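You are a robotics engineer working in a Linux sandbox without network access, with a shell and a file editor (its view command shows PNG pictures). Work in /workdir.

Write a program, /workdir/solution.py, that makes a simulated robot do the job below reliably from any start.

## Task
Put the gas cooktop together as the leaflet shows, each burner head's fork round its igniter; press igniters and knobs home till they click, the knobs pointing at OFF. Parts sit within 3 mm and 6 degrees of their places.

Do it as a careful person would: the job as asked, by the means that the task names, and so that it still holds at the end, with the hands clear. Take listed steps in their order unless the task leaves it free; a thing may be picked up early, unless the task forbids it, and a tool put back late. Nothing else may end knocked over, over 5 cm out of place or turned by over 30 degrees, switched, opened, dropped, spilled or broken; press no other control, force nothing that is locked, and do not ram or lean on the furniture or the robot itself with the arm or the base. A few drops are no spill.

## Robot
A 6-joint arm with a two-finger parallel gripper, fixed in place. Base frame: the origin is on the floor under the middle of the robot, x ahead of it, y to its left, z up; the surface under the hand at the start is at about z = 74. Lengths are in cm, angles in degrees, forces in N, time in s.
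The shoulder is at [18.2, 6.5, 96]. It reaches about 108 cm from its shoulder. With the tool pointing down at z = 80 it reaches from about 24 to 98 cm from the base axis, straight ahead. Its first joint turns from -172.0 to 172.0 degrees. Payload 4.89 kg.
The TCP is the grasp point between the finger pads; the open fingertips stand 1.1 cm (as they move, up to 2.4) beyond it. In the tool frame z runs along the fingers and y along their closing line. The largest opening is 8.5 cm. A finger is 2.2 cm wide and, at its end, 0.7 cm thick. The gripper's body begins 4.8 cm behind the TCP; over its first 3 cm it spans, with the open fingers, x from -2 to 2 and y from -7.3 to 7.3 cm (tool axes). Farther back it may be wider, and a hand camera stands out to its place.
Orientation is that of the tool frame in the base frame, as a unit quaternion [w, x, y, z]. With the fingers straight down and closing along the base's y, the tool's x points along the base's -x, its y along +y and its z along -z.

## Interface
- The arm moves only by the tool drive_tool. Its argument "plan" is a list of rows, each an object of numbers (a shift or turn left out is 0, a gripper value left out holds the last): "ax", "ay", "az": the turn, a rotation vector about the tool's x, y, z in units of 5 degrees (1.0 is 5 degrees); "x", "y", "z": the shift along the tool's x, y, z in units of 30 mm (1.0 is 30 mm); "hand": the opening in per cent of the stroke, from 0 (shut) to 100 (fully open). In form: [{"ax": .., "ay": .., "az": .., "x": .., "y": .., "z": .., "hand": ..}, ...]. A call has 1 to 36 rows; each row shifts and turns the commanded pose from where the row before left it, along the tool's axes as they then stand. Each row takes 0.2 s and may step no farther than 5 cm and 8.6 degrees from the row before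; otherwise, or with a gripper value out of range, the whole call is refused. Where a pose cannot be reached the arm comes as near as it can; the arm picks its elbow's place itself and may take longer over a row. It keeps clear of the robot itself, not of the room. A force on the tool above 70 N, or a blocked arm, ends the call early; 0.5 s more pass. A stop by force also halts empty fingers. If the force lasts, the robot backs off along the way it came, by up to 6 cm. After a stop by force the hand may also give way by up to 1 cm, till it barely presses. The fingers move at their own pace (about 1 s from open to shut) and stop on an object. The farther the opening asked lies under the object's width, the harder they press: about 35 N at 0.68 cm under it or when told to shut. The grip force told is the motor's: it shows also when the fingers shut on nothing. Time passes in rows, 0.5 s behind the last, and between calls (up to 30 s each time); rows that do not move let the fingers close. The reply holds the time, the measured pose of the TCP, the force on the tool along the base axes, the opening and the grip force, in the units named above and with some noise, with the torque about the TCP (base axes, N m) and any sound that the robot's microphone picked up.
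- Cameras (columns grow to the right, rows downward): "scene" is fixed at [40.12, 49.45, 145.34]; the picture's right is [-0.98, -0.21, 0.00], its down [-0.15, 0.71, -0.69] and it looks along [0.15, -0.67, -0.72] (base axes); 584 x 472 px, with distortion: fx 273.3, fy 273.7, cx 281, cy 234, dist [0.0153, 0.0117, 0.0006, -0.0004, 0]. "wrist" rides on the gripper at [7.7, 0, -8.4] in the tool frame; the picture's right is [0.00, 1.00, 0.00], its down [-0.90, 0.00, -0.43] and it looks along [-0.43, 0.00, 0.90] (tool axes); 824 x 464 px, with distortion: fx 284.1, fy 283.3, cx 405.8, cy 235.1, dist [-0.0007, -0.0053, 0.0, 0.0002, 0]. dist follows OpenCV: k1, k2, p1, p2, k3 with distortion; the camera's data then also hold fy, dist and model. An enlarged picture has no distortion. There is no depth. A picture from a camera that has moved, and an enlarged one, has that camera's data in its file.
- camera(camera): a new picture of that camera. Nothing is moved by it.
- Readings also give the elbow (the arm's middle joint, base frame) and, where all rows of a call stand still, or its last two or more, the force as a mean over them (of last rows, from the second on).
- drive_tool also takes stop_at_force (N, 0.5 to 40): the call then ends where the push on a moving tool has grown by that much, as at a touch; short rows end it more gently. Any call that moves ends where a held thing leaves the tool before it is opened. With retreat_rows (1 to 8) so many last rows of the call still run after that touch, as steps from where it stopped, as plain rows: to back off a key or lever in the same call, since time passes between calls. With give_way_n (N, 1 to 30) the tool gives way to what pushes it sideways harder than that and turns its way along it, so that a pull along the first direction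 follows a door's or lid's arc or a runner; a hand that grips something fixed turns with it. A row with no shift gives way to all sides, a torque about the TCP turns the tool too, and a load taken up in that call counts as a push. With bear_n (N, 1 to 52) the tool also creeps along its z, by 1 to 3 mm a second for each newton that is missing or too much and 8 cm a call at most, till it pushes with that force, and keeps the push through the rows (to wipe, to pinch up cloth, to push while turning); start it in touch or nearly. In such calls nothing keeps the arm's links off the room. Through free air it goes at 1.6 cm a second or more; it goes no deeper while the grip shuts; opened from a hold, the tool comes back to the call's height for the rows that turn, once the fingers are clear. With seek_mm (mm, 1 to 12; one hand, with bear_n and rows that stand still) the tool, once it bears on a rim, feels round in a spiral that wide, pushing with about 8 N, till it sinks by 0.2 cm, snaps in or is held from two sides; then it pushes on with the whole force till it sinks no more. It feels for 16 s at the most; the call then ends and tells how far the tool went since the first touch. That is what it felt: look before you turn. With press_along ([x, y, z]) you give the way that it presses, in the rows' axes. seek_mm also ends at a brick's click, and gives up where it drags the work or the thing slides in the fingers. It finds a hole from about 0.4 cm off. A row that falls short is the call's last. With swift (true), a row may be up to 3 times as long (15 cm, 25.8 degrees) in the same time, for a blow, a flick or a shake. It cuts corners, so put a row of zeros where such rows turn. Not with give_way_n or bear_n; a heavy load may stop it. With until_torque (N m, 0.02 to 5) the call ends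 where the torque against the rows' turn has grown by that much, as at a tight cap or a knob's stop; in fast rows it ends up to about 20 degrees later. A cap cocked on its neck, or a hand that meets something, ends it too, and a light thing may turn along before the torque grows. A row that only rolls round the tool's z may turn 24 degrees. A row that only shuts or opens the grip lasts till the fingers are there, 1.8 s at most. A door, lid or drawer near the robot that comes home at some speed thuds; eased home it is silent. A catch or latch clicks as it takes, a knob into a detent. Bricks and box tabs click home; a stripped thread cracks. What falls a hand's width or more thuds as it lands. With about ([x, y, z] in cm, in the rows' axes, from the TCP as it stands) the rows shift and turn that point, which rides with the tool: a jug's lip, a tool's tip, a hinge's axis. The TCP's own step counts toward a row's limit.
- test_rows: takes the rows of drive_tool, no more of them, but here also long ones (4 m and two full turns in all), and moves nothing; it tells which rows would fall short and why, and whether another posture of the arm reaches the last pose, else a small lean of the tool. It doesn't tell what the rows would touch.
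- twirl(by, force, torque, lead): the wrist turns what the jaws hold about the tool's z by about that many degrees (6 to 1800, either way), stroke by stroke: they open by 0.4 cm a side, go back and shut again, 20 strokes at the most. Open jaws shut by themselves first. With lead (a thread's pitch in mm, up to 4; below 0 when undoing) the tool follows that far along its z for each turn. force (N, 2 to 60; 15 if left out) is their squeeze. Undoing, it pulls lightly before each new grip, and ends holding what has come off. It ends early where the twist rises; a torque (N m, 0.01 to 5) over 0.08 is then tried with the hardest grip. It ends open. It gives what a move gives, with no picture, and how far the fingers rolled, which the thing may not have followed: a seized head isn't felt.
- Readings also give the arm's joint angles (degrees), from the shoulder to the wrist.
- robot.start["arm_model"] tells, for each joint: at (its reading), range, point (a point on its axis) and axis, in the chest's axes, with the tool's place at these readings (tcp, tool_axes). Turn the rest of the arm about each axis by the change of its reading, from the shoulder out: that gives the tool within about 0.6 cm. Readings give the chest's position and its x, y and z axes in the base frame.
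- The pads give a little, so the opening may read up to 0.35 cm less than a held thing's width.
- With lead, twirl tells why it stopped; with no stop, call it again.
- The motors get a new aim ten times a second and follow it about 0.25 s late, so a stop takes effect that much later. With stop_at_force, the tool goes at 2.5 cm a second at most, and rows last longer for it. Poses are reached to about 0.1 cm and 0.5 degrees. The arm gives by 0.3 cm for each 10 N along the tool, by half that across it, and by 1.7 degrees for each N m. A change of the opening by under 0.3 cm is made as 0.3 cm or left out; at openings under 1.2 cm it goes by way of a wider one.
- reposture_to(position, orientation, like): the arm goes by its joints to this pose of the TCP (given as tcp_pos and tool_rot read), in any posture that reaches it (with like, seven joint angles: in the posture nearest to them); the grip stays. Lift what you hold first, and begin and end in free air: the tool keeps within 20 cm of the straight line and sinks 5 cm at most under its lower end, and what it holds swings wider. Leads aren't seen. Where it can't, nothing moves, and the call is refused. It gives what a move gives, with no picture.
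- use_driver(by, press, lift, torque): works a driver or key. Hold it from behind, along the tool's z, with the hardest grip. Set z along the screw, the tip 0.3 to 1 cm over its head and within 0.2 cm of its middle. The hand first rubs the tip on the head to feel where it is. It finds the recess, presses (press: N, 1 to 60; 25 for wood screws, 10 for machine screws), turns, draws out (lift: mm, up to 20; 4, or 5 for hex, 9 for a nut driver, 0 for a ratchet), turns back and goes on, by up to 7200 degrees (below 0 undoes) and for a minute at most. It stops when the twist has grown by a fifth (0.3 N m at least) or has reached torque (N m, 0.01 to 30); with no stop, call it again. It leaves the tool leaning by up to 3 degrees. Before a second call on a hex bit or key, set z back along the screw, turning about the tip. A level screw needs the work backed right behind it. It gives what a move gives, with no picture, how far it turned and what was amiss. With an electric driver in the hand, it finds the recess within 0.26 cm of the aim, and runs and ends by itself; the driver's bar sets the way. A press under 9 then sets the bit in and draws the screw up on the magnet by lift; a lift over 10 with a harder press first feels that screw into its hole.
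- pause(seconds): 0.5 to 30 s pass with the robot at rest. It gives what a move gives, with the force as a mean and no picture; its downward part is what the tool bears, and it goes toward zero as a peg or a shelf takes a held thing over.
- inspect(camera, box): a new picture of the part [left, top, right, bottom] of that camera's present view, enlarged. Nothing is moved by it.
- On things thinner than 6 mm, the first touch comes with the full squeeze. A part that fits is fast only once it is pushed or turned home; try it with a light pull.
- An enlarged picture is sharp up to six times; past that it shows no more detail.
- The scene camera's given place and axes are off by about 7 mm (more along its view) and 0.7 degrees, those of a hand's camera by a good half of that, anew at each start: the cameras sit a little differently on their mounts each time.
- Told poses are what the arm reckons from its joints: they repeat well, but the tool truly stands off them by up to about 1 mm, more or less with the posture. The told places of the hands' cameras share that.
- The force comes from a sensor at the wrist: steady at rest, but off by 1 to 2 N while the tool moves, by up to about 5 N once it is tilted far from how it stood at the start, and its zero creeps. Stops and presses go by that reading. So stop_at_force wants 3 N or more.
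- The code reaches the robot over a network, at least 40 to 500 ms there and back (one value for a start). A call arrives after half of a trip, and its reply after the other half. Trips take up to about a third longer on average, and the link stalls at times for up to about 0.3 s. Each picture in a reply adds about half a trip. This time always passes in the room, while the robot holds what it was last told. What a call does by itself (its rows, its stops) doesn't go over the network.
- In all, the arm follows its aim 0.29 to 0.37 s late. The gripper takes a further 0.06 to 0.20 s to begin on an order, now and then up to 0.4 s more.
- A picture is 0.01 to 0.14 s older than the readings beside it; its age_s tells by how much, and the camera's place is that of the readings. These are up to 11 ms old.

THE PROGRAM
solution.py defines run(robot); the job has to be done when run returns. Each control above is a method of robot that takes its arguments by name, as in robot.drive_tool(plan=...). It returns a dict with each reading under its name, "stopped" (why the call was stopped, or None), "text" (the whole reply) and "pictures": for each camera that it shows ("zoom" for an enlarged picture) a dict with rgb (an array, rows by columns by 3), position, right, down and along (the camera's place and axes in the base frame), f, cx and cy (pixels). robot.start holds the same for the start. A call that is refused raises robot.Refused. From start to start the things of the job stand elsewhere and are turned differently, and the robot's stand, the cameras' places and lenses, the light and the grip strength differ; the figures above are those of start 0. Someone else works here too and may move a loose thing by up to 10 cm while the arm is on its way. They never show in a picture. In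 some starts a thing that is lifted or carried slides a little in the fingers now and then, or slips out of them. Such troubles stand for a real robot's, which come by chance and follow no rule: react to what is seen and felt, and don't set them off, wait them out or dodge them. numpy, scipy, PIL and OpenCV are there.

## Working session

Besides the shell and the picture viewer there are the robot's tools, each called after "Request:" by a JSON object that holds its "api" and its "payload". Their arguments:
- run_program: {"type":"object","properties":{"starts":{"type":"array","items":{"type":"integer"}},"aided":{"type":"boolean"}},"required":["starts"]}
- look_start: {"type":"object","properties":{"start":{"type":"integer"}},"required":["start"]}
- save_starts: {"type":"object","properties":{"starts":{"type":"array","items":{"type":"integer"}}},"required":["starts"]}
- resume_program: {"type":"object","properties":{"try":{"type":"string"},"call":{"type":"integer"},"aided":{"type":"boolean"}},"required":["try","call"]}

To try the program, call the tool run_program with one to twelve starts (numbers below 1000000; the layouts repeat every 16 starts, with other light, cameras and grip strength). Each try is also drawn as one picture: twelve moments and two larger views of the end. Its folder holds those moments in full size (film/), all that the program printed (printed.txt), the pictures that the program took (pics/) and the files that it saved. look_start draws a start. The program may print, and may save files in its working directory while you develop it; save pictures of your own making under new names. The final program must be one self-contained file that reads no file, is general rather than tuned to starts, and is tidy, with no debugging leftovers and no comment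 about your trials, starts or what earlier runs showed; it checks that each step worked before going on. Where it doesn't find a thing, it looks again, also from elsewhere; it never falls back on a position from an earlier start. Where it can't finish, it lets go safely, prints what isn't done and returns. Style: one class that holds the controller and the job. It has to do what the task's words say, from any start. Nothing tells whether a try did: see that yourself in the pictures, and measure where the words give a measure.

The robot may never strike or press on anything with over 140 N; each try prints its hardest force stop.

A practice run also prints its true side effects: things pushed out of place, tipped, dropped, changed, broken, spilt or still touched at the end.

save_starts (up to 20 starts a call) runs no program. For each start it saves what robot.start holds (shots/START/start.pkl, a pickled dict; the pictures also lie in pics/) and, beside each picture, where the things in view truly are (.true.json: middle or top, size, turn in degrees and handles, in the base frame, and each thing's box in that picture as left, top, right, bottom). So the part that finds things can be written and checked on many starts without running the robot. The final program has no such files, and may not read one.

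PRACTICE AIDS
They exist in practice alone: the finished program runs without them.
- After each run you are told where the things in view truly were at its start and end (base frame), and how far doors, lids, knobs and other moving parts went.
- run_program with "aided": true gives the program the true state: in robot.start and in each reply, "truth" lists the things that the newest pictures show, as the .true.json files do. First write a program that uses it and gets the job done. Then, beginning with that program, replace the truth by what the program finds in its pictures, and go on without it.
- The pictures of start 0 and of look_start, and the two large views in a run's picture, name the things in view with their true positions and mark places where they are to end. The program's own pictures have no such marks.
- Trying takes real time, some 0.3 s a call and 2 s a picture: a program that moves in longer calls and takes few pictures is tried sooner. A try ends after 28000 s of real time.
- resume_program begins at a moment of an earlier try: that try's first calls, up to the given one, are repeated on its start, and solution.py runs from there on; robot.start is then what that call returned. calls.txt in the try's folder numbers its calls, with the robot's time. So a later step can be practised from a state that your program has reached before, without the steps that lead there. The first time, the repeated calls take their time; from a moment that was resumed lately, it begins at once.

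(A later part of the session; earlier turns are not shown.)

View /workdir/runs/002_start1/pics/000_scene.png

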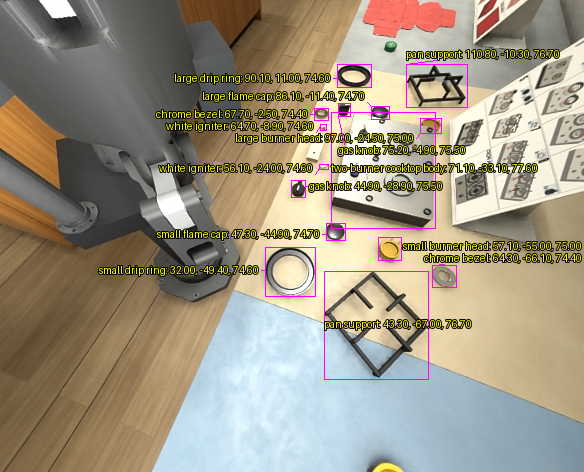

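View /workdir/runs/002_start1/pics/000_wrist.png

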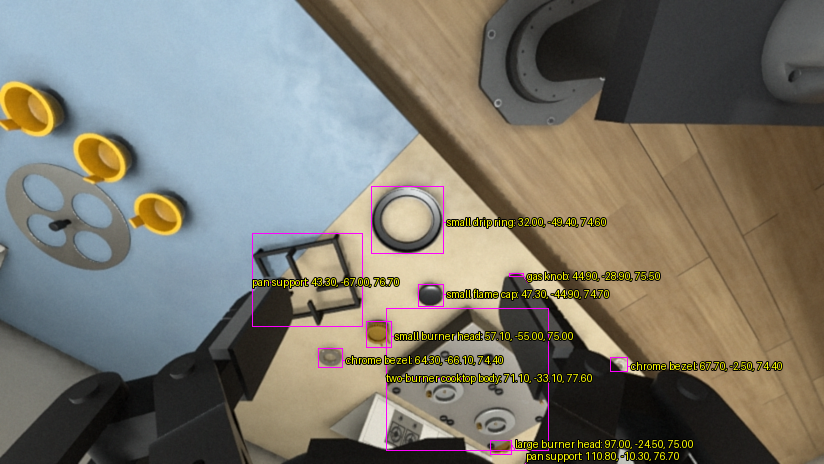

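```bash
cd /workdir && mkdir -p v && cat > t_over.py <<'E'
import pickle,json,numpy as np,cv2
for s in range(16):
    d=pickle.load(open(f'shots/{s}/start.pkl','rb'))
    th={}
    for c in('scene','wrist'):
        for t in json.load(open(f'shots/{s}/pics/000_{c}.true.json'))['things']:
            th[(t['name'],tuple(t['centre']))]=t
    b=[t for t in th.values() if 'body' in t['name']][0]
    print('==',s,'tcp',d['tcp_pos'],d['tool_rot'],'sh',d['arm_model']['point'][1],'chest',d['chest position'],'scene',d['pictures']['scene']['position'],d['pictures']['scene']['f'],d['pictures']['scene']['rgb'].shape,'wrist',d['pictures']['wrist']['f'],d['pictures']['wrist']['rgb'].shape, d['pictures']['wrist']['position']-np.array(d['tcp_pos']))
    print('   body',b['centre'],b['size'],b['yaw'],b['foot_top_z'],len(th))
    a=np.radians(b['yaw']);R=np.array([[np.cos(a),np.sin(a)],[-np.sin(a),np.cos(a)]])
    for k in sorted(th):
        t=th[k]
        if t is b: continue
        print('      %-20s'%t['name'],np.round(R@(np.array(t['centre'][:2])-b['centre'][:2]),1),'yaw',(t['yaw']-b['yaw']+180)%360-180,'tilt',t['tilt'],t['size'],t['foot_top_z'],'r=%.0f'%np.hypot(*t['centre'][:2]))
for c in('scene','wrist'):
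  for h in range(4):
    ims=[pickle.load(open(f'shots/{s}/start.pkl','rb'))['pictures'][c]['rgb'] for s in range(h*4,h*4+4)]
    H=max(i.shape[0] for i in ims);W=max(i.shape[1] for i in ims)
    ims=[np.pad(i,((0,H-i.shape[0]),(0,W-i.shape[1]),(0,0))) for i in ims]
    cv2.imwrite(f'v/{c}{h}.png',np.vstack([np.hstack(ims[:2]),np.hstack(ims[2:])])[...,::-1])
E
python3 t_over.py
```

```text
== 0 tcp [43.83, -42.06, 103.69] [-0.001, 0.0, 1.0, 0.0] sh [18.15, 6.54, 0.0] chest [-0.01, -0.01, 96.0] scene [ 40.12  49.45 145.34] 273.3 (472, 584, 3) wrist 284.1 (464, 824, 3) [-7.78  0.06  8.45]
   body [65.8, -28.5, 77.6] [34.2, 24.7, 7.3] -135.0 [74.0, 81.3] 16
      chrome bezel         [ 22.9 -14.4] yaw 140.0 tilt 0 [5.0, 5.0, 0.8] [74.0, 74.8] r=52
      chrome bezel         [-24.5 -15.9] yaw -77.0 tilt 0 [5.0, 5.0, 0.8] [74.0, 74.8] r=72
      gas knob             [  9.4 -17.3] yaw 95.0 tilt 0 [3.8, 3.8, 3.0] [74.0, 77.0] r=52
      gas knob             [-17.3 -17.6] yaw 156.0 tilt 0 [3.8, 3.8, 3.0] [74.0, 77.0] r=66
      igniter holder       [ -2.8 -24.1] yaw 0.0 tilt 0 [11.0, 3.6, 1.6] [74.0, 75.6] r=52
      large burner head    [-28.   -2.8] yaw -79.0 tilt 0 [7.2, 5.8, 2.1] [74.0, 76.1] r=84
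      large drip ring      [-43.5 -19.9] yaw 120.0 tilt 0 [13.0, 13.0, 1.2] [74.0, 75.2] r=84
      large flame cap      [-28.6 -25.5] yaw 0.0 tilt 0 [5.8, 5.8, 1.4] [74.0, 75.4] r=69
      pan support          [38.7 -2.5] yaw -138.0 tilt 0 [15.1, 15.1, 5.4] [74.0, 79.4] r=65
      pan support          [-41.2   1.5] yaw 179.0 tilt 0 [15.1, 15.1, 5.4] [74.0, 79.4] r=96
      small burner head    [22.6 11.7] yaw 168.0 tilt 0 [6.2, 4.8, 2.1] [74.0, 76.1] r=78
      small drip ring      [ 38.5 -24. ] yaw -153.0 tilt 0 [12.0, 12.0, 1.2] [74.0, 75.2] r=44
      small flame cap      [23.1  3.8] yaw 118.0 tilt 0 [4.8, 4.8, 1.4] [74.0, 75.4] r=71
      white igniter        [ -0.8 -18. ] yaw -70.0 tilt 90 [1.2, 1.2, 2.9] [74.0, 75.2] r=56
      white igniter        [ -4.6 -17.2] yaw 72.0 tilt 90 [1.2, 1.2, 2.9] [74.0, 75.2] r=58
== 1 tcp [20.63, -50.18, 110.52] [0.0, 0.0, 1.0, 0.001] sh [19.8, 0.33, 0.0] chest [-0.01, 0.01, 95.99] scene [ 22.17 -64.66 129.21] 232.2 (472, 584, 3) wrist 284.1 (464, 824, 3) [-7.78  0.    8.47]
   body [71.1, -33.1, 77.6] [34.2, 24.7, 7.3] -132.0 [74.0, 81.3] 15
      chrome bezel         [29.1 17. ] yaw 100.0 tilt 0 [5.0, 5.0, 0.8] [74.0, 74.8] r=92
      chrome bezel         [-20.5 -23. ] yaw -85.0 tilt 0 [5.0, 5.0, 0.8] [74.0, 74.8] r=68
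      gas knob             [ 14.4 -22.3] yaw -89.0 tilt 0 [3.8, 3.8, 3.0] [74.0, 77.0] r=53
      gas knob             [-23.7 -15.8] yaw 23.0 tilt 0 [3.8, 3.8, 3.0] [74.0, 77.0] r=75
      large burner head    [-23.7  13.5] yaw 151.0 tilt 0 [7.2, 5.8, 2.1] [74.0, 76.1] r=100
      large drip ring      [-45.5 -15.4] yaw -162.0 tilt 0 [13.0, 13.0, 1.2] [74.0, 75.2] r=91
      large flame cap      [-26.2  -3.4] yaw -28.0 tilt 0 [5.8, 5.8, 1.4] [74.0, 75.4] r=87
      pan support          [43.8  2. ] yaw 54.0 tilt 0 [15.1, 15.1, 5.4] [74.0, 79.4] r=80
      pan support          [-43.5  14.2] yaw 20.0 tilt 0 [15.1, 15.1, 5.4] [74.0, 79.4] r=111
      small burner head    [25.6  4.2] yaw 156.0 tilt 0 [6.2, 4.8, 2.1] [74.0, 76.1] r=79
      small drip ring      [ 38.3 -18.2] yaw 17.0 tilt 0 [12.0, 12.0, 1.2] [74.0, 75.2] r=59
      small flame cap      [24.7 -9.8] yaw 24.0 tilt 0 [4.8, 4.8, 1.4] [74.0, 75.4] r=65
      white igniter        [  3.3 -17.2] yaw 130.0 tilt 90 [1.2, 1.2, 2.9] [74.0, 75.2] r=61
      white igniter        [-13.7 -20.9] yaw 40.0 tilt 90 [1.2, 1.2, 2.9] [74.0, 75.2] r=65
== 2 tcp [34.31, -37.03, 106.11] [0.0, 0.0, 1.0, 0.0] sh [18.91, 4.87, 0.0] chest [-0.01, -0.0, 96.0] scene [ 40.31  49.37 145.52] 254.8 (472, 584, 3) wrist 284.1 (464, 824, 3) [-7.81  0.02  8.45]
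   body [70.0, -35.9, 77.6] [34.2, 24.7, 7.3] -135.0 [74.0, 81.3] 16
      chrome bezel         [ 18.5 -17.9] yaw -50.0 tilt 0 [5.0, 5.0, 0.8] [74.0, 74.8] r=57
      chrome bezel         [-22.4  -6. ] yaw 4.0 tilt 0 [5.0, 5.0, 0.8] [74.0, 74.8] r=83
      gas knob             [29.1 -9.4] yaw 171.0 tilt 0 [3.8, 3.8, 3.0] [74.0, 77.0] r=66
      gas knob             [-21.7 -18.3] yaw 67.0 tilt 0 [3.8, 3.8, 3.0] [74.0, 77.0] r=73
      igniter holder       [  0.  -17.3] yaw 0.0 tilt 0 [11.0, 3.6, 1.6] [74.0, 75.6] r=62
      large burner head    [-29.  17.] yaw 128.0 tilt 0 [7.2, 5.8, 2.1] [74.0, 76.1] r=106
      large drip ring      [-35.7 -13.2] yaw 102.0 tilt 0 [13.0, 13.0, 1.2] [74.0, 75.2] r=86
      large flame cap      [-24.5   5.7] yaw -83.0 tilt 0 [5.8, 5.8, 1.4] [74.0, 75.4] r=94
      pan support          [38.5 16. ] yaw -13.0 tilt 0 [15.1, 15.1, 5.4] [74.0, 79.4] r=92
      pan support          [-43.6  12.3] yaw -92.0 tilt 0 [15.1, 15.1, 5.4] [74.0, 79.4] r=110
      small burner head    [23.9 12. ] yaw -108.0 tilt 0 [6.2, 4.8, 2.1] [74.0, 76.1] r=87
      small drip ring      [ 41.9 -12.6] yaw -107.0 tilt 0 [12.0, 12.0, 1.2] [74.0, 75.2] r=65
      small flame cap      [23.3 -2. ] yaw 86.0 tilt 0 [4.8, 4.8, 1.4] [74.0, 75.4] r=73
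      white igniter        [ 11.3 -18. ] yaw -84.0 tilt 90 [1.2, 1.2, 2.9] [74.0, 75.2] r=58
      white igniter        [  4.5 -21.3] yaw 35.0 tilt 90 [1.2, 1.2, 2.9] [74.0, 75.2] r=57
== 3 tcp [56.03, -1.67, 108.04] [0.0, -0.001, 1.0, -0.001] sh [10.13, 13.17, 0.0] chest [0.0, -0.0, 96.01] scene [ 40.22  49.42 129.41] 216.6 (472, 584, 3) wrist 284.1 (464, 824, 3) [-7.61  0.02  8.44]
   body [69.9, -31.4, 77.6] [34.2, 24.7, 7.3] -134.0 [74.0, 81.3] 16
      chrome bezel         [ 18.7 -21.2] yaw 18.0 tilt 0 [5.0, 5.0, 0.8] [74.0, 74.8] r=51
      chrome bezel         [-15.5 -19.5] yaw -23.0 tilt 0 [5.0, 5.0, 0.8] [74.0, 74.8] r=67
      gas knob             [ 31.6 -21.6] yaw -172.0 tilt 0 [3.8, 3.8, 3.0] [74.0, 77.0] r=51
      gas knob             [-25.9  -7.7] yaw 15.0 tilt 0 [3.8, 3.8, 3.0] [74.0, 77.0] r=83
      igniter holder       [ -2.3 -24. ] yaw -1.0 tilt 0 [11.0, 3.6, 1.6] [74.0, 75.6] r=56
      large burner head    [-24.7   2.4] yaw -14.0 tilt 0 [7.2, 5.8, 2.1] [74.0, 76.1] r=90
      large drip ring      [-51.6 -12.7] yaw -32.0 tilt 0 [13.0, 13.0, 1.2] [74.0, 75.2] r=98
      large flame cap      [-35.4 -18.8] yaw -82.0 tilt 0 [5.8, 5.8, 1.4] [74.0, 75.4] r=81
      pan support          [36.1 10.3] yaw 158.0 tilt 0 [15.1, 15.1, 5.4] [74.0, 79.4] r=83
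      pan support          [-39.1   6.6] yaw 84.0 tilt 0 [15.1, 15.1, 5.4] [74.0, 79.4] r=102
      small burner head    [ 22.5 -10.1] yaw -117.0 tilt 0 [6.2, 4.8, 2.1] [74.0, 76.1] r=62
      small drip ring      [ 44.2 -22.3] yaw 32.0 tilt 0 [12.0, 12.0, 1.2] [74.0, 75.2] r=53
      small flame cap      [34.2 -6.2] yaw 58.0 tilt 0 [4.8, 4.8, 1.4] [74.0, 75.4] r=66
      white igniter        [  4.1 -20.1] yaw 107.0 tilt 90 [1.2, 1.2, 2.9] [74.0, 75.2] r=56
      white igniter        [ -4.3 -17.6] yaw -63.0 tilt 90 [1.2, 1.2, 2.9] [74.0, 75.2] r=62
== 4 tcp [56.03, 1.58, 102.73] [0.0, 0.001, 1.0, 0.0] sh [9.28, 13.41, 0.0] chest [-0.01, -0.0, 95.99] scene [ 39.98  49.44 129.34] 261.2 (472, 584, 3) wrist 284.1 (464, 824, 3) [-7.61 -0.05  8.44]
   body [81.0, -38.4, 77.6] [34.2, 24.7, 7.3] 52.0 [74.0, 81.3] 16
      chrome bezel         [-14.8  24.3] yaw -156.0 tilt 0 [5.0, 5.0, 0.8] [74.0, 74.8] r=63
      chrome bezel         [31.5 15.6] yaw -1.0 tilt 0 [5.0, 5.0, 0.8] [74.0, 74.8] r=88
      gas knob             [-6.  22.7] yaw 52.0 tilt 0 [3.8, 3.8, 3.0] [74.0, 77.0] r=66
      gas knob             [24.3 20.6] yaw 21.0 tilt 0 [3.8, 3.8, 3.0] [74.0, 77.0] r=80
      igniter holder       [ 6.6 21.1] yaw 173.0 tilt 0 [11.0, 3.6, 1.6] [74.0, 75.6] r=71
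      large burner head    [23.8 -5.6] yaw 102.0 tilt 0 [7.2, 5.8, 2.1] [74.0, 76.1] r=103
      large drip ring      [48.4 13.2] yaw 129.0 tilt 0 [13.0, 13.0, 1.2] [74.0, 75.2] r=101
      large flame cap      [24.9  3.7] yaw 70.0 tilt 0 [5.8, 5.8, 1.4] [74.0, 75.4] r=95
      pan support          [-46.3  -1.7] yaw -90.0 tilt 0 [15.1, 15.1, 5.4] [74.0, 79.4] r=93
      pan support          [42.2 -6.9] yaw -107.0 tilt 0 [15.1, 15.1, 5.4] [74.0, 79.4] r=113
      small burner head    [-25.2   9.6] yaw -88.0 tilt 0 [6.2, 4.8, 2.1] [74.0, 76.1] r=78
      small drip ring      [-29.6  23.2] yaw 94.0 tilt 0 [12.0, 12.0, 1.2] [74.0, 75.2] r=65
      small flame cap      [-26.5 -14.7] yaw -35.0 tilt 0 [4.8, 4.8, 1.4] [74.0, 75.4] r=102
      white igniter        [ 0.4 17.6] yaw 44.0 tilt 90 [1.2, 1.2, 2.9] [74.0, 75.2] r=73
      white igniter        [24.8  9.6] yaw 176.0 tilt 90 [1.2, 1.2, 2.9] [74.0, 75.2] r=90
== 5 tcp [16.48, -41.11, 104.37] [0.0, 0.0, 1.0, 0.0] sh [19.76, -0.99, 0.0] chest [-0.0, -0.01, 95.99] scene [ 40.31  49.41 129.47] 227.3 (472, 584, 3) wrist 284.1 (464, 824, 3) [-7.76  0.03  8.46]
   body [66.5, -25.3, 77.6] [34.2, 24.7, 7.3] -135.0 [74.0, 81.3] 15
      chrome bezel         [30.8 -8.1] yaw -98.0 tilt 0 [5.0, 5.0, 0.8] [74.0, 74.8] r=57
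      chrome bezel         [-22.   -1.8] yaw -149.0 tilt 0 [5.0, 5.0, 0.8] [74.0, 74.8] r=81
      gas knob             [ 26. -17.] yaw 69.0 tilt 0 [3.8, 3.8, 3.0] [74.0, 77.0] r=48
      gas knob             [-22.7 -10.8] yaw -105.0 tilt 0 [3.8, 3.8, 3.0] [74.0, 77.0] r=75
      large burner head    [-23.8  11. ] yaw -77.0 tilt 0 [7.2, 5.8, 2.1] [74.0, 76.1] r=93
      large drip ring      [-34.2  -9.7] yaw -95.0 tilt 0 [13.0, 13.0, 1.2] [74.0, 75.2] r=84
      large flame cap      [-14.6 -18.5] yaw 109.0 tilt 0 [5.8, 5.8, 1.4] [74.0, 75.4] r=64
      pan support          [40.3 14.8] yaw 86.0 tilt 0 [15.1, 15.1, 5.4] [74.0, 79.4] r=81
      pan support          [-40.5  16.6] yaw 133.0 tilt 0 [15.1, 15.1, 5.4] [74.0, 79.4] r=107
      small burner head    [26.6  1. ] yaw 71.0 tilt 0 [6.2, 4.8, 2.1] [74.0, 76.1] r=66
      small drip ring      [45.8 -5.1] yaw 110.0 tilt 0 [12.0, 12.0, 1.2] [74.0, 75.2] r=62
      small flame cap      [11. 18.] yaw 56.0 tilt 0 [4.8, 4.8, 1.4] [74.0, 75.4] r=85
      white igniter        [  0.4 -22.6] yaw -24.0 tilt 90 [1.2, 1.2, 2.9] [74.0, 75.2] r=51
      white igniter        [ -4.9 -21.7] yaw 95.0 tilt 90 [1.2, 1.2, 2.9] [74.0, 75.2] r=55
== 6 tcp [52.5, 26.17, 109.69] [0.001, 0.0, 1.0, 0.0] sh [2.46, 13.34, 0.0] chest [0.0, 0.02, 96.0] scene [  5.52 -49.77 145.35] 270.1 (472, 584, 3) wrist 284.1 (464, 824, 3) [-7.58  0.05  8.44]
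   body [68.6, -15.0, 77.6] [34.2, 24.7, 7.3] -137.0 [74.0, 81.3] 15
      chrome bezel         [ 25.6 -15.4] yaw -22.0 tilt 0 [5.0, 5.0, 0.8] [74.0, 74.8] r=45
      chrome bezel         [-24.3 -15.8] yaw 148.0 tilt 0 [5.0, 5.0, 0.8] [74.0, 74.8] r=77
      gas knob             [ 13.6 -17.9] yaw -49.0 tilt 0 [3.8, 3.8, 3.0] [74.0, 77.0] r=48
      gas knob             [-15.4 -19.9] yaw 10.0 tilt 0 [3.8, 3.8, 3.0] [74.0, 77.0] r=67
      large burner head    [-29.3   5.4] yaw 157.0 tilt 0 [7.2, 5.8, 2.1] [74.0, 76.1] r=94
      large drip ring      [-41.7 -14.5] yaw 127.0 tilt 0 [13.0, 13.0, 1.2] [74.0, 75.2] r=92
      large flame cap      [-24.3  -3.9] yaw 12.0 tilt 0 [5.8, 5.8, 1.4] [74.0, 75.4] r=84
      pan support          [43.9 16.2] yaw -115.0 tilt 0 [15.1, 15.1, 5.4] [74.0, 79.4] r=74
      pan support          [-47.8   6.4] yaw 37.0 tilt 0 [15.1, 15.1, 5.4] [74.0, 79.4] r=109
      small burner head    [24.7  7. ] yaw 67.0 tilt 0 [6.2, 4.8, 2.1] [74.0, 76.1] r=67
      small drip ring      [ 41.4 -13.3] yaw -13.0 tilt 0 [12.0, 12.0, 1.2] [74.0, 75.2] r=45
      small flame cap      [28.8 -4.4] yaw -106.0 tilt 0 [4.8, 4.8, 1.4] [74.0, 75.4] r=54
      white igniter        [  4.6 -21.3] yaw 158.0 tilt 90 [1.2, 1.2, 2.9] [74.0, 75.2] r=51
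      white igniter        [ -7.9 -18.9] yaw 179.0 tilt 90 [1.2, 1.2, 2.9] [74.0, 75.2] r=62
== 7 tcp [33.7, -35.27, 110.79] [0.0, 0.0, 1.0, 0.0] sh [18.9, 4.89, 0.0] chest [0.0, 0.01, 96.01] scene [ 40.29  64.32 145.54] 300.1 (472, 584, 3) wrist 284.1 (464, 824, 3) [-7.61 -0.09  8.44]
   body [70.0, -21.8, 77.6] [34.2, 24.7, 7.3] -135.0 [74.0, 81.3] 15
      chrome bezel         [21.8 -4.5] yaw -80.0 tilt 0 [5.0, 5.0, 0.8] [74.0, 74.8] r=62
      chrome bezel         [-23.8  -7.6] yaw 33.0 tilt 0 [5.0, 5.0, 0.8] [74.0, 74.8] r=82
      gas knob             [ 16.1 -18.6] yaw -151.0 tilt 0 [3.8, 3.8, 3.0] [74.0, 77.0] r=50
      gas knob             [-21.4 -15.3] yaw 58.0 tilt 0 [3.8, 3.8, 3.0] [74.0, 77.0] r=74
      large burner head    [-25.6  14.6] yaw -30.0 tilt 0 [7.2, 5.8, 2.1] [74.0, 76.1] r=99
      large drip ring      [-46.5  -9.6] yaw 143.0 tilt 0 [13.0, 13.0, 1.2] [74.0, 75.2] r=98
      large flame cap      [-26.1   5.3] yaw -91.0 tilt 0 [5.8, 5.8, 1.4] [74.0, 75.4] r=92
      pan support          [38.2  4.7] yaw -3.0 tilt 0 [15.1, 15.1, 5.4] [74.0, 79.4] r=70
      pan support          [-42.7  10.9] yaw -80.0 tilt 0 [15.1, 15.1, 5.4] [74.0, 79.4] r=108
      small burner head    [22.3  4.9] yaw -96.0 tilt 0 [6.2, 4.8, 2.1] [74.0, 76.1] r=71
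      small drip ring      [ 34.  -17.5] yaw 110.0 tilt 0 [12.0, 12.0, 1.2] [74.0, 75.2] r=47
      small flame cap      [28. 27.] yaw 115.0 tilt 0 [4.8, 4.8, 1.4] [74.0, 75.4] r=92
      white igniter        [  9.5 -17.1] yaw 57.0 tilt 90 [1.2, 1.2, 2.9] [74.0, 75.2] r=54
      white igniter        [  1.4 -20.2] yaw 141.0 tilt 90 [1.2, 1.2, 2.9] [74.0, 75.2] r=55
== 8 tcp [54.85, 11.31, 100.45] [0.0, 0.0, 1.0, -0.001] sh [6.58, 13.79, 0.0] chest [-0.0, -0.01, 96.0] scene [  5.33  49.26 129.79] 253.3 (472, 584, 3) wrist 284.1 (464, 824, 3) [-7.56 -0.02  8.47]
   body [73.5, -18.3, 77.6] [34.2, 24.7, 7.3] -135.0 [74.0, 81.3] 16
      chrome bezel         [22.7 -5. ] yaw 16.0 tilt 0 [5.0, 5.0, 0.8] [74.0, 74.8] r=62
      chrome bezel         [-23.   -6.9] yaw 2.0 tilt 0 [5.0, 5.0, 0.8] [74.0, 74.8] r=85
      gas knob             [ 29.6 -17.4] yaw -129.0 tilt 0 [3.8, 3.8, 3.0] [74.0, 77.0] r=48
      gas knob             [-22.1 -16. ] yaw 28.0 tilt 0 [3.8, 3.8, 3.0] [74.0, 77.0] r=78
      igniter holder       [  4.2 -17.3] yaw 2.0 tilt 0 [11.0, 3.6, 1.6] [74.0, 75.6] r=59
      large burner head    [-23.9   4. ] yaw -58.0 tilt 0 [7.2, 5.8, 2.1] [74.0, 76.1] r=93
      large drip ring      [-39.9 -10.6] yaw 136.0 tilt 0 [13.0, 13.0, 1.2] [74.0, 75.2] r=96
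      large flame cap      [-12.9 -17.7] yaw -67.0 tilt 0 [5.8, 5.8, 1.4] [74.0, 75.4] r=70
      pan support          [38.3 11. ] yaw -140.0 tilt 0 [15.1, 15.1, 5.4] [74.0, 79.4] r=76
      pan support          [-38.3  12.8] yaw -84.0 tilt 0 [15.1, 15.1, 5.4] [74.0, 79.4] r=110
      small burner head    [21.8  3.2] yaw 78.0 tilt 0 [6.2, 4.8, 2.1] [74.0, 76.1] r=70
      small drip ring      [40.9 -8.5] yaw 78.0 tilt 0 [12.0, 12.0, 1.2] [74.0, 75.2] r=56
      small flame cap      [ 18.  -17.7] yaw -143.0 tilt 0 [4.8, 4.8, 1.4] [74.0, 75.4] r=52
      white igniter        [ 11.  -18.8] yaw -30.0 tilt 90 [1.2, 1.2, 2.9] [73.7, 75.4] r=54
      white igniter        [ -4.7 -21.7] yaw 37.0 tilt 90 [1.2, 1.2, 2.9] [74.0, 75.2] r=62
== 9 tcp [55.69, 6.84, 102.42] [0.001, 0.0, 1.0, 0.0] sh [7.84, 13.68, 0.0] chest [-0.01, -0.0, 96.01] scene [  5.43  49.34 129.66] 213.8 (472, 584, 3) wrist 284.1 (464, 824, 3) [-7.81  0.01  8.43]
   body [70.0, -28.8, 77.6] [34.2, 24.7, 7.3] -135.0 [74.0, 81.3] 16
      chrome bezel         [ 37.6 -15.1] yaw -24.0 tilt 0 [5.0, 5.0, 0.8] [74.0, 74.8] r=55
      chrome bezel         [-14.7  19.1] yaw -119.0 tilt 0 [5.0, 5.0, 0.8] [74.0, 74.8] r=99
      gas knob             [ 26.3 -17.1] yaw -164.0 tilt 0 [3.8, 3.8, 3.0] [74.0, 77.0] r=53
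      gas knob             [-11.2 -16.9] yaw 23.0 tilt 0 [3.8, 3.8, 3.0] [74.0, 77.0] r=67
      igniter holder       [  0.  -17.3] yaw 0.0 tilt 0 [11.0, 3.6, 1.6] [74.0, 75.6] r=60
      large burner head    [-27.5 -19. ] yaw 56.0 tilt 0 [7.2, 5.8, 2.1] [74.0, 76.1] r=76
      large drip ring      [-43.2  -5.7] yaw 33.0 tilt 0 [13.0, 13.0, 1.2] [74.0, 75.2] r=97
      large flame cap      [-23.8  -6.5] yaw 28.0 tilt 0 [5.8, 5.8, 1.4] [74.0, 75.4] r=83
      pan support          [39.8 18. ] yaw -99.0 tilt 0 [15.1, 15.1, 5.4] [74.0, 79.4] r=89
      pan support          [-39.1  19.7] yaw 35.0 tilt 0 [15.1, 15.1, 5.4] [74.0, 79.4] r=113
      small burner head    [25.3 13. ] yaw 64.0 tilt 0 [6.2, 4.8, 2.1] [74.0, 76.1] r=83
      small drip ring      [41.6  0.1] yaw -97.0 tilt 0 [12.0, 12.0, 1.2] [74.0, 75.2] r=71
      small flame cap      [23.4 -1.3] yaw -132.0 tilt 0 [4.8, 4.8, 1.4] [74.0, 75.4] r=69
      white igniter        [ 14.1 -15.7] yaw -38.0 tilt 90 [1.2, 1.2, 2.9] [74.0, 75.2] r=56
      white igniter        [  2.4 -22.1] yaw -15.0 tilt 90 [1.2, 1.2, 2.9] [74.0, 75.2] r=55
== 10 tcp [44.44, -19.51, 100.85] [0.0, 0.0, 1.0, -0.001] sh [15.75, 9.76, 0.0] chest [-0.01, -0.0, 96.0] scene [ 40.18 -64.6  129.25] 226.6 (472, 584, 3) wrist 284.1 (464, 824, 3) [-7.58  0.04  8.47]
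   body [68.1, -18.9, 77.6] [34.2, 24.7, 7.3] -136.0 [74.0, 81.3] 16
      chrome bezel         [ 38.6 -16.9] yaw 45.0 tilt 0 [5.0, 5.0, 0.8] [74.0, 74.8] r=44
      chrome bezel         [-14.9 -18.9] yaw 156.0 tilt 0 [5.0, 5.0, 0.8] [74.0, 74.8] r=66
      gas knob             [ 29.  -17.5] yaw -70.0 tilt 0 [3.8, 3.8, 3.0] [74.0, 77.0] r=44
      gas knob             [-23.3 -16.8] yaw -26.0 tilt 0 [3.8, 3.8, 3.0] [74.0, 77.0] r=74
      igniter holder       [  1.  -18.9] yaw 1.0 tilt 0 [11.0, 3.6, 1.6] [74.0, 75.6] r=55
      large burner head    [-30.8  11.4] yaw 173.0 tilt 0 [7.2, 5.8, 2.1] [74.0, 76.1] r=98
      large drip ring      [-36.2 -16. ] yaw 10.0 tilt 0 [13.0, 13.0, 1.2] [74.0, 75.2] r=85
      large flame cap      [-28.1  -3. ] yaw 166.0 tilt 0 [5.8, 5.8, 1.4] [74.0, 75.4] r=86
      pan support          [38.4 17.9] yaw -83.0 tilt 0 [15.1, 15.1, 5.4] [74.0, 79.4] r=79
      pan support          [-48.2   9.4] yaw 51.0 tilt 0 [15.1, 15.1, 5.4] [74.0, 79.4] r=110
      small burner head    [22.4 10.4] yaw 126.0 tilt 0 [6.2, 4.8, 2.1] [74.0, 76.1] r=73
      small drip ring      [38.6 -3.6] yaw 102.0 tilt 0 [12.0, 12.0, 1.2] [74.0, 75.2] r=57
      small flame cap      [25.8 -3.2] yaw 160.0 tilt 0 [4.8, 4.8, 1.4] [74.0, 75.4] r=59
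      white igniter        [ 15.3 -20.7] yaw -110.0 tilt 90 [1.2, 1.2, 2.9] [74.0, 75.2] r=45
      white igniter        [ -8.3 -21.7] yaw -97.0 tilt 90 [1.2, 1.2, 2.9] [74.0, 75.2] r=59
== 11 tcp [23.4, -54.7, 103.65] [0.0, 0.0, 1.0, 0.0] sh [19.76, 1.0, 0.0] chest [-0.01, -0.01, 95.99] scene [ 40.05 -64.68 145.19] 243.6 (472, 584, 3) wrist 284.1 (464, 824, 3) [-7.57 -0.06  8.47]
   body [69.7, -36.1, 77.6] [34.2, 24.7, 7.3] -131.0 [74.0, 81.3] 15
      chrome bezel         [23.8 -2.7] yaw 104.0 tilt 0 [5.0, 5.0, 0.8] [74.0, 74.8] r=74
      chrome bezel         [-30.1  -4.2] yaw 13.0 tilt 0 [5.0, 5.0, 0.8] [74.0, 74.8] r=87
      gas knob             [21.9 -9.8] yaw 117.0 tilt 0 [3.8, 3.8, 3.0] [74.0, 77.0] r=67
      gas knob             [-27.5 -19.7] yaw 53.0 tilt 0 [3.8, 3.8, 3.0] [74.0, 77.0] r=73
      large burner head    [-23.5   7.8] yaw 150.0 tilt 0 [7.2, 5.8, 2.1] [74.0, 76.1] r=94
      large drip ring      [-38.7 -16.9] yaw 173.0 tilt 0 [13.0, 13.0, 1.2] [74.0, 75.2] r=83
      large flame cap      [-15.  -20.4] yaw 15.0 tilt 0 [5.8, 5.8, 1.4] [74.0, 75.4] r=65
      pan support          [39.6  7.8] yaw -118.0 tilt 0 [15.1, 15.1, 5.4] [74.0, 79.4] r=87
      pan support          [-39.5  13.6] yaw 156.0 tilt 0 [15.1, 15.1, 5.4] [74.0, 79.4] r=107
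      small burner head    [24.6 10.7] yaw -162.0 tilt 0 [6.2, 4.8, 2.1] [74.0, 76.1] r=87
      small drip ring      [ 44.3 -16.4] yaw -68.0 tilt 0 [12.0, 12.0, 1.2] [74.0, 75.2] r=65
      small flame cap      [ 18.8 -20.7] yaw 77.0 tilt 0 [4.8, 4.8, 1.4] [74.0, 75.4] r=56
      white igniter        [ 10.4 -18.4] yaw 128.0 tilt 90 [1.2, 1.2, 2.9] [74.0, 75.2] r=58
      white igniter        [  2.9 -18.8] yaw 118.0 tilt 90 [1.2, 1.2, 2.9] [74.0, 75.2] r=60
== 12 tcp [45.2, -40.18, 105.48] [0.001, 0.0, 1.0, 0.0] sh [17.89, 7.0, 0.0] chest [0.0, -0.01, 96.0] scene [ 39.94  49.28 145.56] 188.4 (472, 584, 3) wrist 284.1 (464, 824, 3) [-7.78 -0.02  8.46]
   body [77.1, -21.8, 77.6] [34.2, 24.7, 7.3] -135.0 [74.0, 81.3] 15
      chrome bezel         [ 24.3 -10.5] yaw 80.0 tilt 0 [5.0, 5.0, 0.8] [74.0, 74.8] r=61
      chrome bezel         [-25.5  -6.8] yaw 13.0 tilt 0 [5.0, 5.0, 0.8] [74.0, 74.8] r=90
      gas knob             [ 14.6 -18. ] yaw -5.0 tilt 0 [3.8, 3.8, 3.0] [74.0, 77.0] r=57
      gas knob             [-28.6 -19.9] yaw 46.0 tilt 0 [3.8, 3.8, 3.0] [74.0, 77.0] r=84
      large burner head    [ 5.7 19.7] yaw 158.0 tilt 0 [7.2, 5.8, 2.1] [74.0, 76.1] r=96
      large drip ring      [-42.7 -14.3] yaw 24.0 tilt 0 [13.0, 13.0, 1.2] [74.0, 75.2] r=99
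      large flame cap      [-13.1 -19.2] yaw -90.0 tilt 0 [5.8, 5.8, 1.4] [74.0, 75.4] r=73
      pan support          [43.4  7.9] yaw -180.0 tilt 0 [15.1, 15.1, 5.4] [74.0, 79.4] r=78
      pan support          [-30.6   5.7] yaw -178.0 tilt 0 [15.1, 15.1, 5.4] [74.0, 79.4] r=103
      small burner head    [30.9 13.2] yaw -177.0 tilt 0 [6.2, 4.8, 2.1] [74.0, 76.1] r=84
      small drip ring      [48.1 -9.6] yaw 125.0 tilt 0 [12.0, 12.0, 1.2] [74.0, 75.2] r=61
      small flame cap      [ 32.4 -14. ] yaw 94.0 tilt 0 [4.8, 4.8, 1.4] [74.0, 75.4] r=56
      white igniter        [ -1.8 -20.6] yaw 23.0 tilt 90 [1.2, 1.2, 2.9] [74.0, 75.2] r=64
      white igniter        [ -7.1 -22.9] yaw -164.0 tilt 90 [1.2, 1.2, 2.9] [74.0, 75.2] r=66
== 13 tcp [40.8, -18.88, 105.42] [-0.001, 0.0, 1.0, -0.001] sh [16.28, 9.2, 0.0] chest [0.0, -0.01, 96.01] scene [ 40.05 -49.79 145.15] 274.2 (472, 584, 3) wrist 284.1 (464, 824, 3) [-7.69  0.09  8.47]
   body [66.5, -26.2, 77.6] [34.2, 24.7, 7.3] -135.0 [74.0, 81.3] 16
      chrome bezel         [13.6 18. ] yaw 70.0 tilt 0 [5.0, 5.0, 0.8] [74.0, 74.8] r=85
      chrome bezel         [-24.2 -15. ] yaw 144.0 tilt 0 [5.0, 5.0, 0.8] [74.0, 74.8] r=73
      gas knob             [28.1 10.4] yaw 114.0 tilt 0 [3.8, 3.8, 3.0] [74.0, 77.0] r=76
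      gas knob             [-25.5  -7.3] yaw -76.0 tilt 0 [3.8, 3.8, 3.0] [74.0, 77.0] r=79
      igniter holder       [ -0.6 -18. ] yaw 0.0 tilt 0 [11.0, 3.6, 1.6] [74.0, 75.6] r=56
      large burner head    [-27.6  11.3] yaw -16.0 tilt 0 [7.2, 5.8, 2.1] [74.0, 76.1] r=95
      large drip ring      [-37.8 -13.1] yaw -173.0 tilt 0 [13.0, 13.0, 1.2] [74.0, 75.2] r=85
      large flame cap      [-24.5   2.5] yaw 92.0 tilt 0 [5.8, 5.8, 1.4] [74.0, 75.4] r=86
      pan support          [41.4  6.4] yaw 1.0 tilt 0 [15.1, 15.1, 5.4] [74.0, 79.4] r=73
      pan support          [-46.4  16.7] yaw 119.0 tilt 0 [15.1, 15.1, 5.4] [74.0, 79.4] r=111
      small burner head    [28.5 26.9] yaw -30.0 tilt 0 [6.2, 4.8, 2.1] [74.0, 76.1] r=92
      small drip ring      [ 42.6 -13.7] yaw -113.0 tilt 0 [12.0, 12.0, 1.2] [74.0, 75.2] r=54
      small flame cap      [ 25.5 -10.3] yaw 176.0 tilt 0 [4.8, 4.8, 1.4] [74.0, 75.4] r=55
      white igniter        [ 18.  -15.5] yaw 151.0 tilt 90 [1.2, 1.2, 2.9] [74.0, 75.2] r=51
      white igniter        [ 12.7 -19.9] yaw 61.0 tilt 90 [1.2, 1.2, 2.9] [74.0, 75.2] r=48
== 14 tcp [50.02, -14.73, 103.33] [0.0, 0.001, 1.0, 0.0] sh [13.97, 11.26, 0.0] chest [0.01, -0.02, 96.0] scene [ 22.17  49.36 145.41] 308.7 (472, 584, 3) wrist 284.1 (464, 824, 3) [-7.68  0.08  8.45]
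   body [76.5, -23.7, 77.6] [34.2, 24.7, 7.3] -127.0 [74.0, 81.3] 16
      chrome bezel         [ 10.1 -21.9] yaw 85.0 tilt 0 [5.0, 5.0, 0.8] [74.0, 74.8] r=56
      chrome bezel         [-25.3  -7.8] yaw -104.0 tilt 0 [5.0, 5.0, 0.8] [74.0, 74.8] r=86
      gas knob             [ 21.7 -25.3] yaw -87.0 tilt 0 [3.8, 3.8, 3.0] [74.0, 77.0] r=50
      gas knob             [-29.3 -15.7] yaw -68.0 tilt 0 [3.8, 3.8, 3.0] [74.0, 77.0] r=82
      igniter holder       [ -4.3 -17.9] yaw -8.0 tilt 0 [11.0, 3.6, 1.6] [74.0, 75.6] r=65
      large burner head    [-24.8  14.4] yaw -58.0 tilt 0 [7.2, 5.8, 2.1] [74.0, 76.1] r=104
      large drip ring      [-41.7  -7.4] yaw -117.0 tilt 0 [13.0, 13.0, 1.2] [74.0, 75.2] r=97
      large flame cap      [-25.2  -0.2] yaw -1.0 tilt 0 [5.8, 5.8, 1.4] [74.0, 75.4] r=92
      pan support          [43.3 18.1] yaw -152.0 tilt 0 [15.1, 15.1, 5.4] [74.0, 79.4] r=95
      pan support          [-40.9  11.1] yaw 170.0 tilt 0 [15.1, 15.1, 5.4] [74.0, 79.4] r=110
      small burner head    [26.4  9.7] yaw 61.0 tilt 0 [6.2, 4.8, 2.1] [74.0, 76.1] r=85
      small drip ring      [ 30.3 -14.3] yaw -171.0 tilt 0 [12.0, 12.0, 1.2] [74.0, 75.2] r=61
      small flame cap      [24.2  0.5] yaw -122.0 tilt 0 [4.8, 4.8, 1.4] [74.0, 75.4] r=76
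      white igniter        [-10.  -22.1] yaw 136.0 tilt 90 [1.2, 1.2, 2.9] [74.0, 75.2] r=65
      white igniter        [-13.5 -16.8] yaw -150.0 tilt 90 [1.2, 1.2, 2.9] [74.0, 75.2] r=71
== 15 tcp [57.41, 1.71, 108.47] [0.001, 0.0, 1.0, 0.0] sh [9.15, 13.44, 0.0] chest [-0.01, 0.01, 95.99] scene [  5.55 -49.92 145.33] 257.7 (472, 584, 3) wrist 284.1 (464, 824, 3) [-7.6  -0.09  8.45]
   body [72.4, -24.5, 77.6] [34.2, 24.7, 7.3] -134.0 [74.0, 81.3] 16
      chrome bezel         [ 31.4 -11.1] yaw -114.0 tilt 0 [5.0, 5.0, 0.8] [74.0, 74.8] r=58
      chrome bezel         [-11.6 -22.4] yaw -136.0 tilt 0 [5.0, 5.0, 0.8] [74.0, 74.8] r=64
      gas knob             [ 26.2 -19.6] yaw 109.0 tilt 0 [3.8, 3.8, 3.0] [74.0, 77.0] r=50
      gas knob             [-29.1 -20.4] yaw 75.0 tilt 0 [3.8, 3.8, 3.0] [74.0, 77.0] r=79
      igniter holder       [ -0.6 -20.9] yaw -1.0 tilt 0 [11.0, 3.6, 1.6] [74.0, 75.6] r=59
      large burner head    [-29.    2.2] yaw -21.0 tilt 0 [7.2, 5.8, 2.1] [74.0, 76.1] r=94
      large drip ring      [-41.6 -19.6] yaw -91.0 tilt 0 [13.0, 13.0, 1.2] [74.0, 75.2] r=89
      large flame cap      [-21.3 -19.4] yaw -47.0 tilt 0 [5.8, 5.8, 1.4] [74.0, 75.4] r=73
      pan support          [47.  10.8] yaw -63.0 tilt 0 [15.1, 15.1, 5.4] [74.0, 79.4] r=81
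      pan support          [-46.5   5. ] yaw -100.0 tilt 0 [15.1, 15.1, 5.4] [74.0, 79.4] r=108
      small burner head    [26.5  8.7] yaw -154.0 tilt 0 [6.2, 4.8, 2.1] [74.0, 76.1] r=78
      small drip ring      [ 44.2 -16.1] yaw -12.0 tilt 0 [12.0, 12.0, 1.2] [74.0, 75.2] r=54
      small flame cap      [22.9  1. ] yaw 178.0 tilt 0 [4.8, 4.8, 1.4] [74.0, 75.4] r=71
      white igniter        [ -4.1 -24.1] yaw -14.0 tilt 90 [1.2, 1.2, 2.9] [74.0, 75.2] r=58
      white igniter        [ -7.3 -15.5] yaw 42.0 tilt 90 [1.2, 1.2, 2.9] [74.0, 75.2] r=67
```

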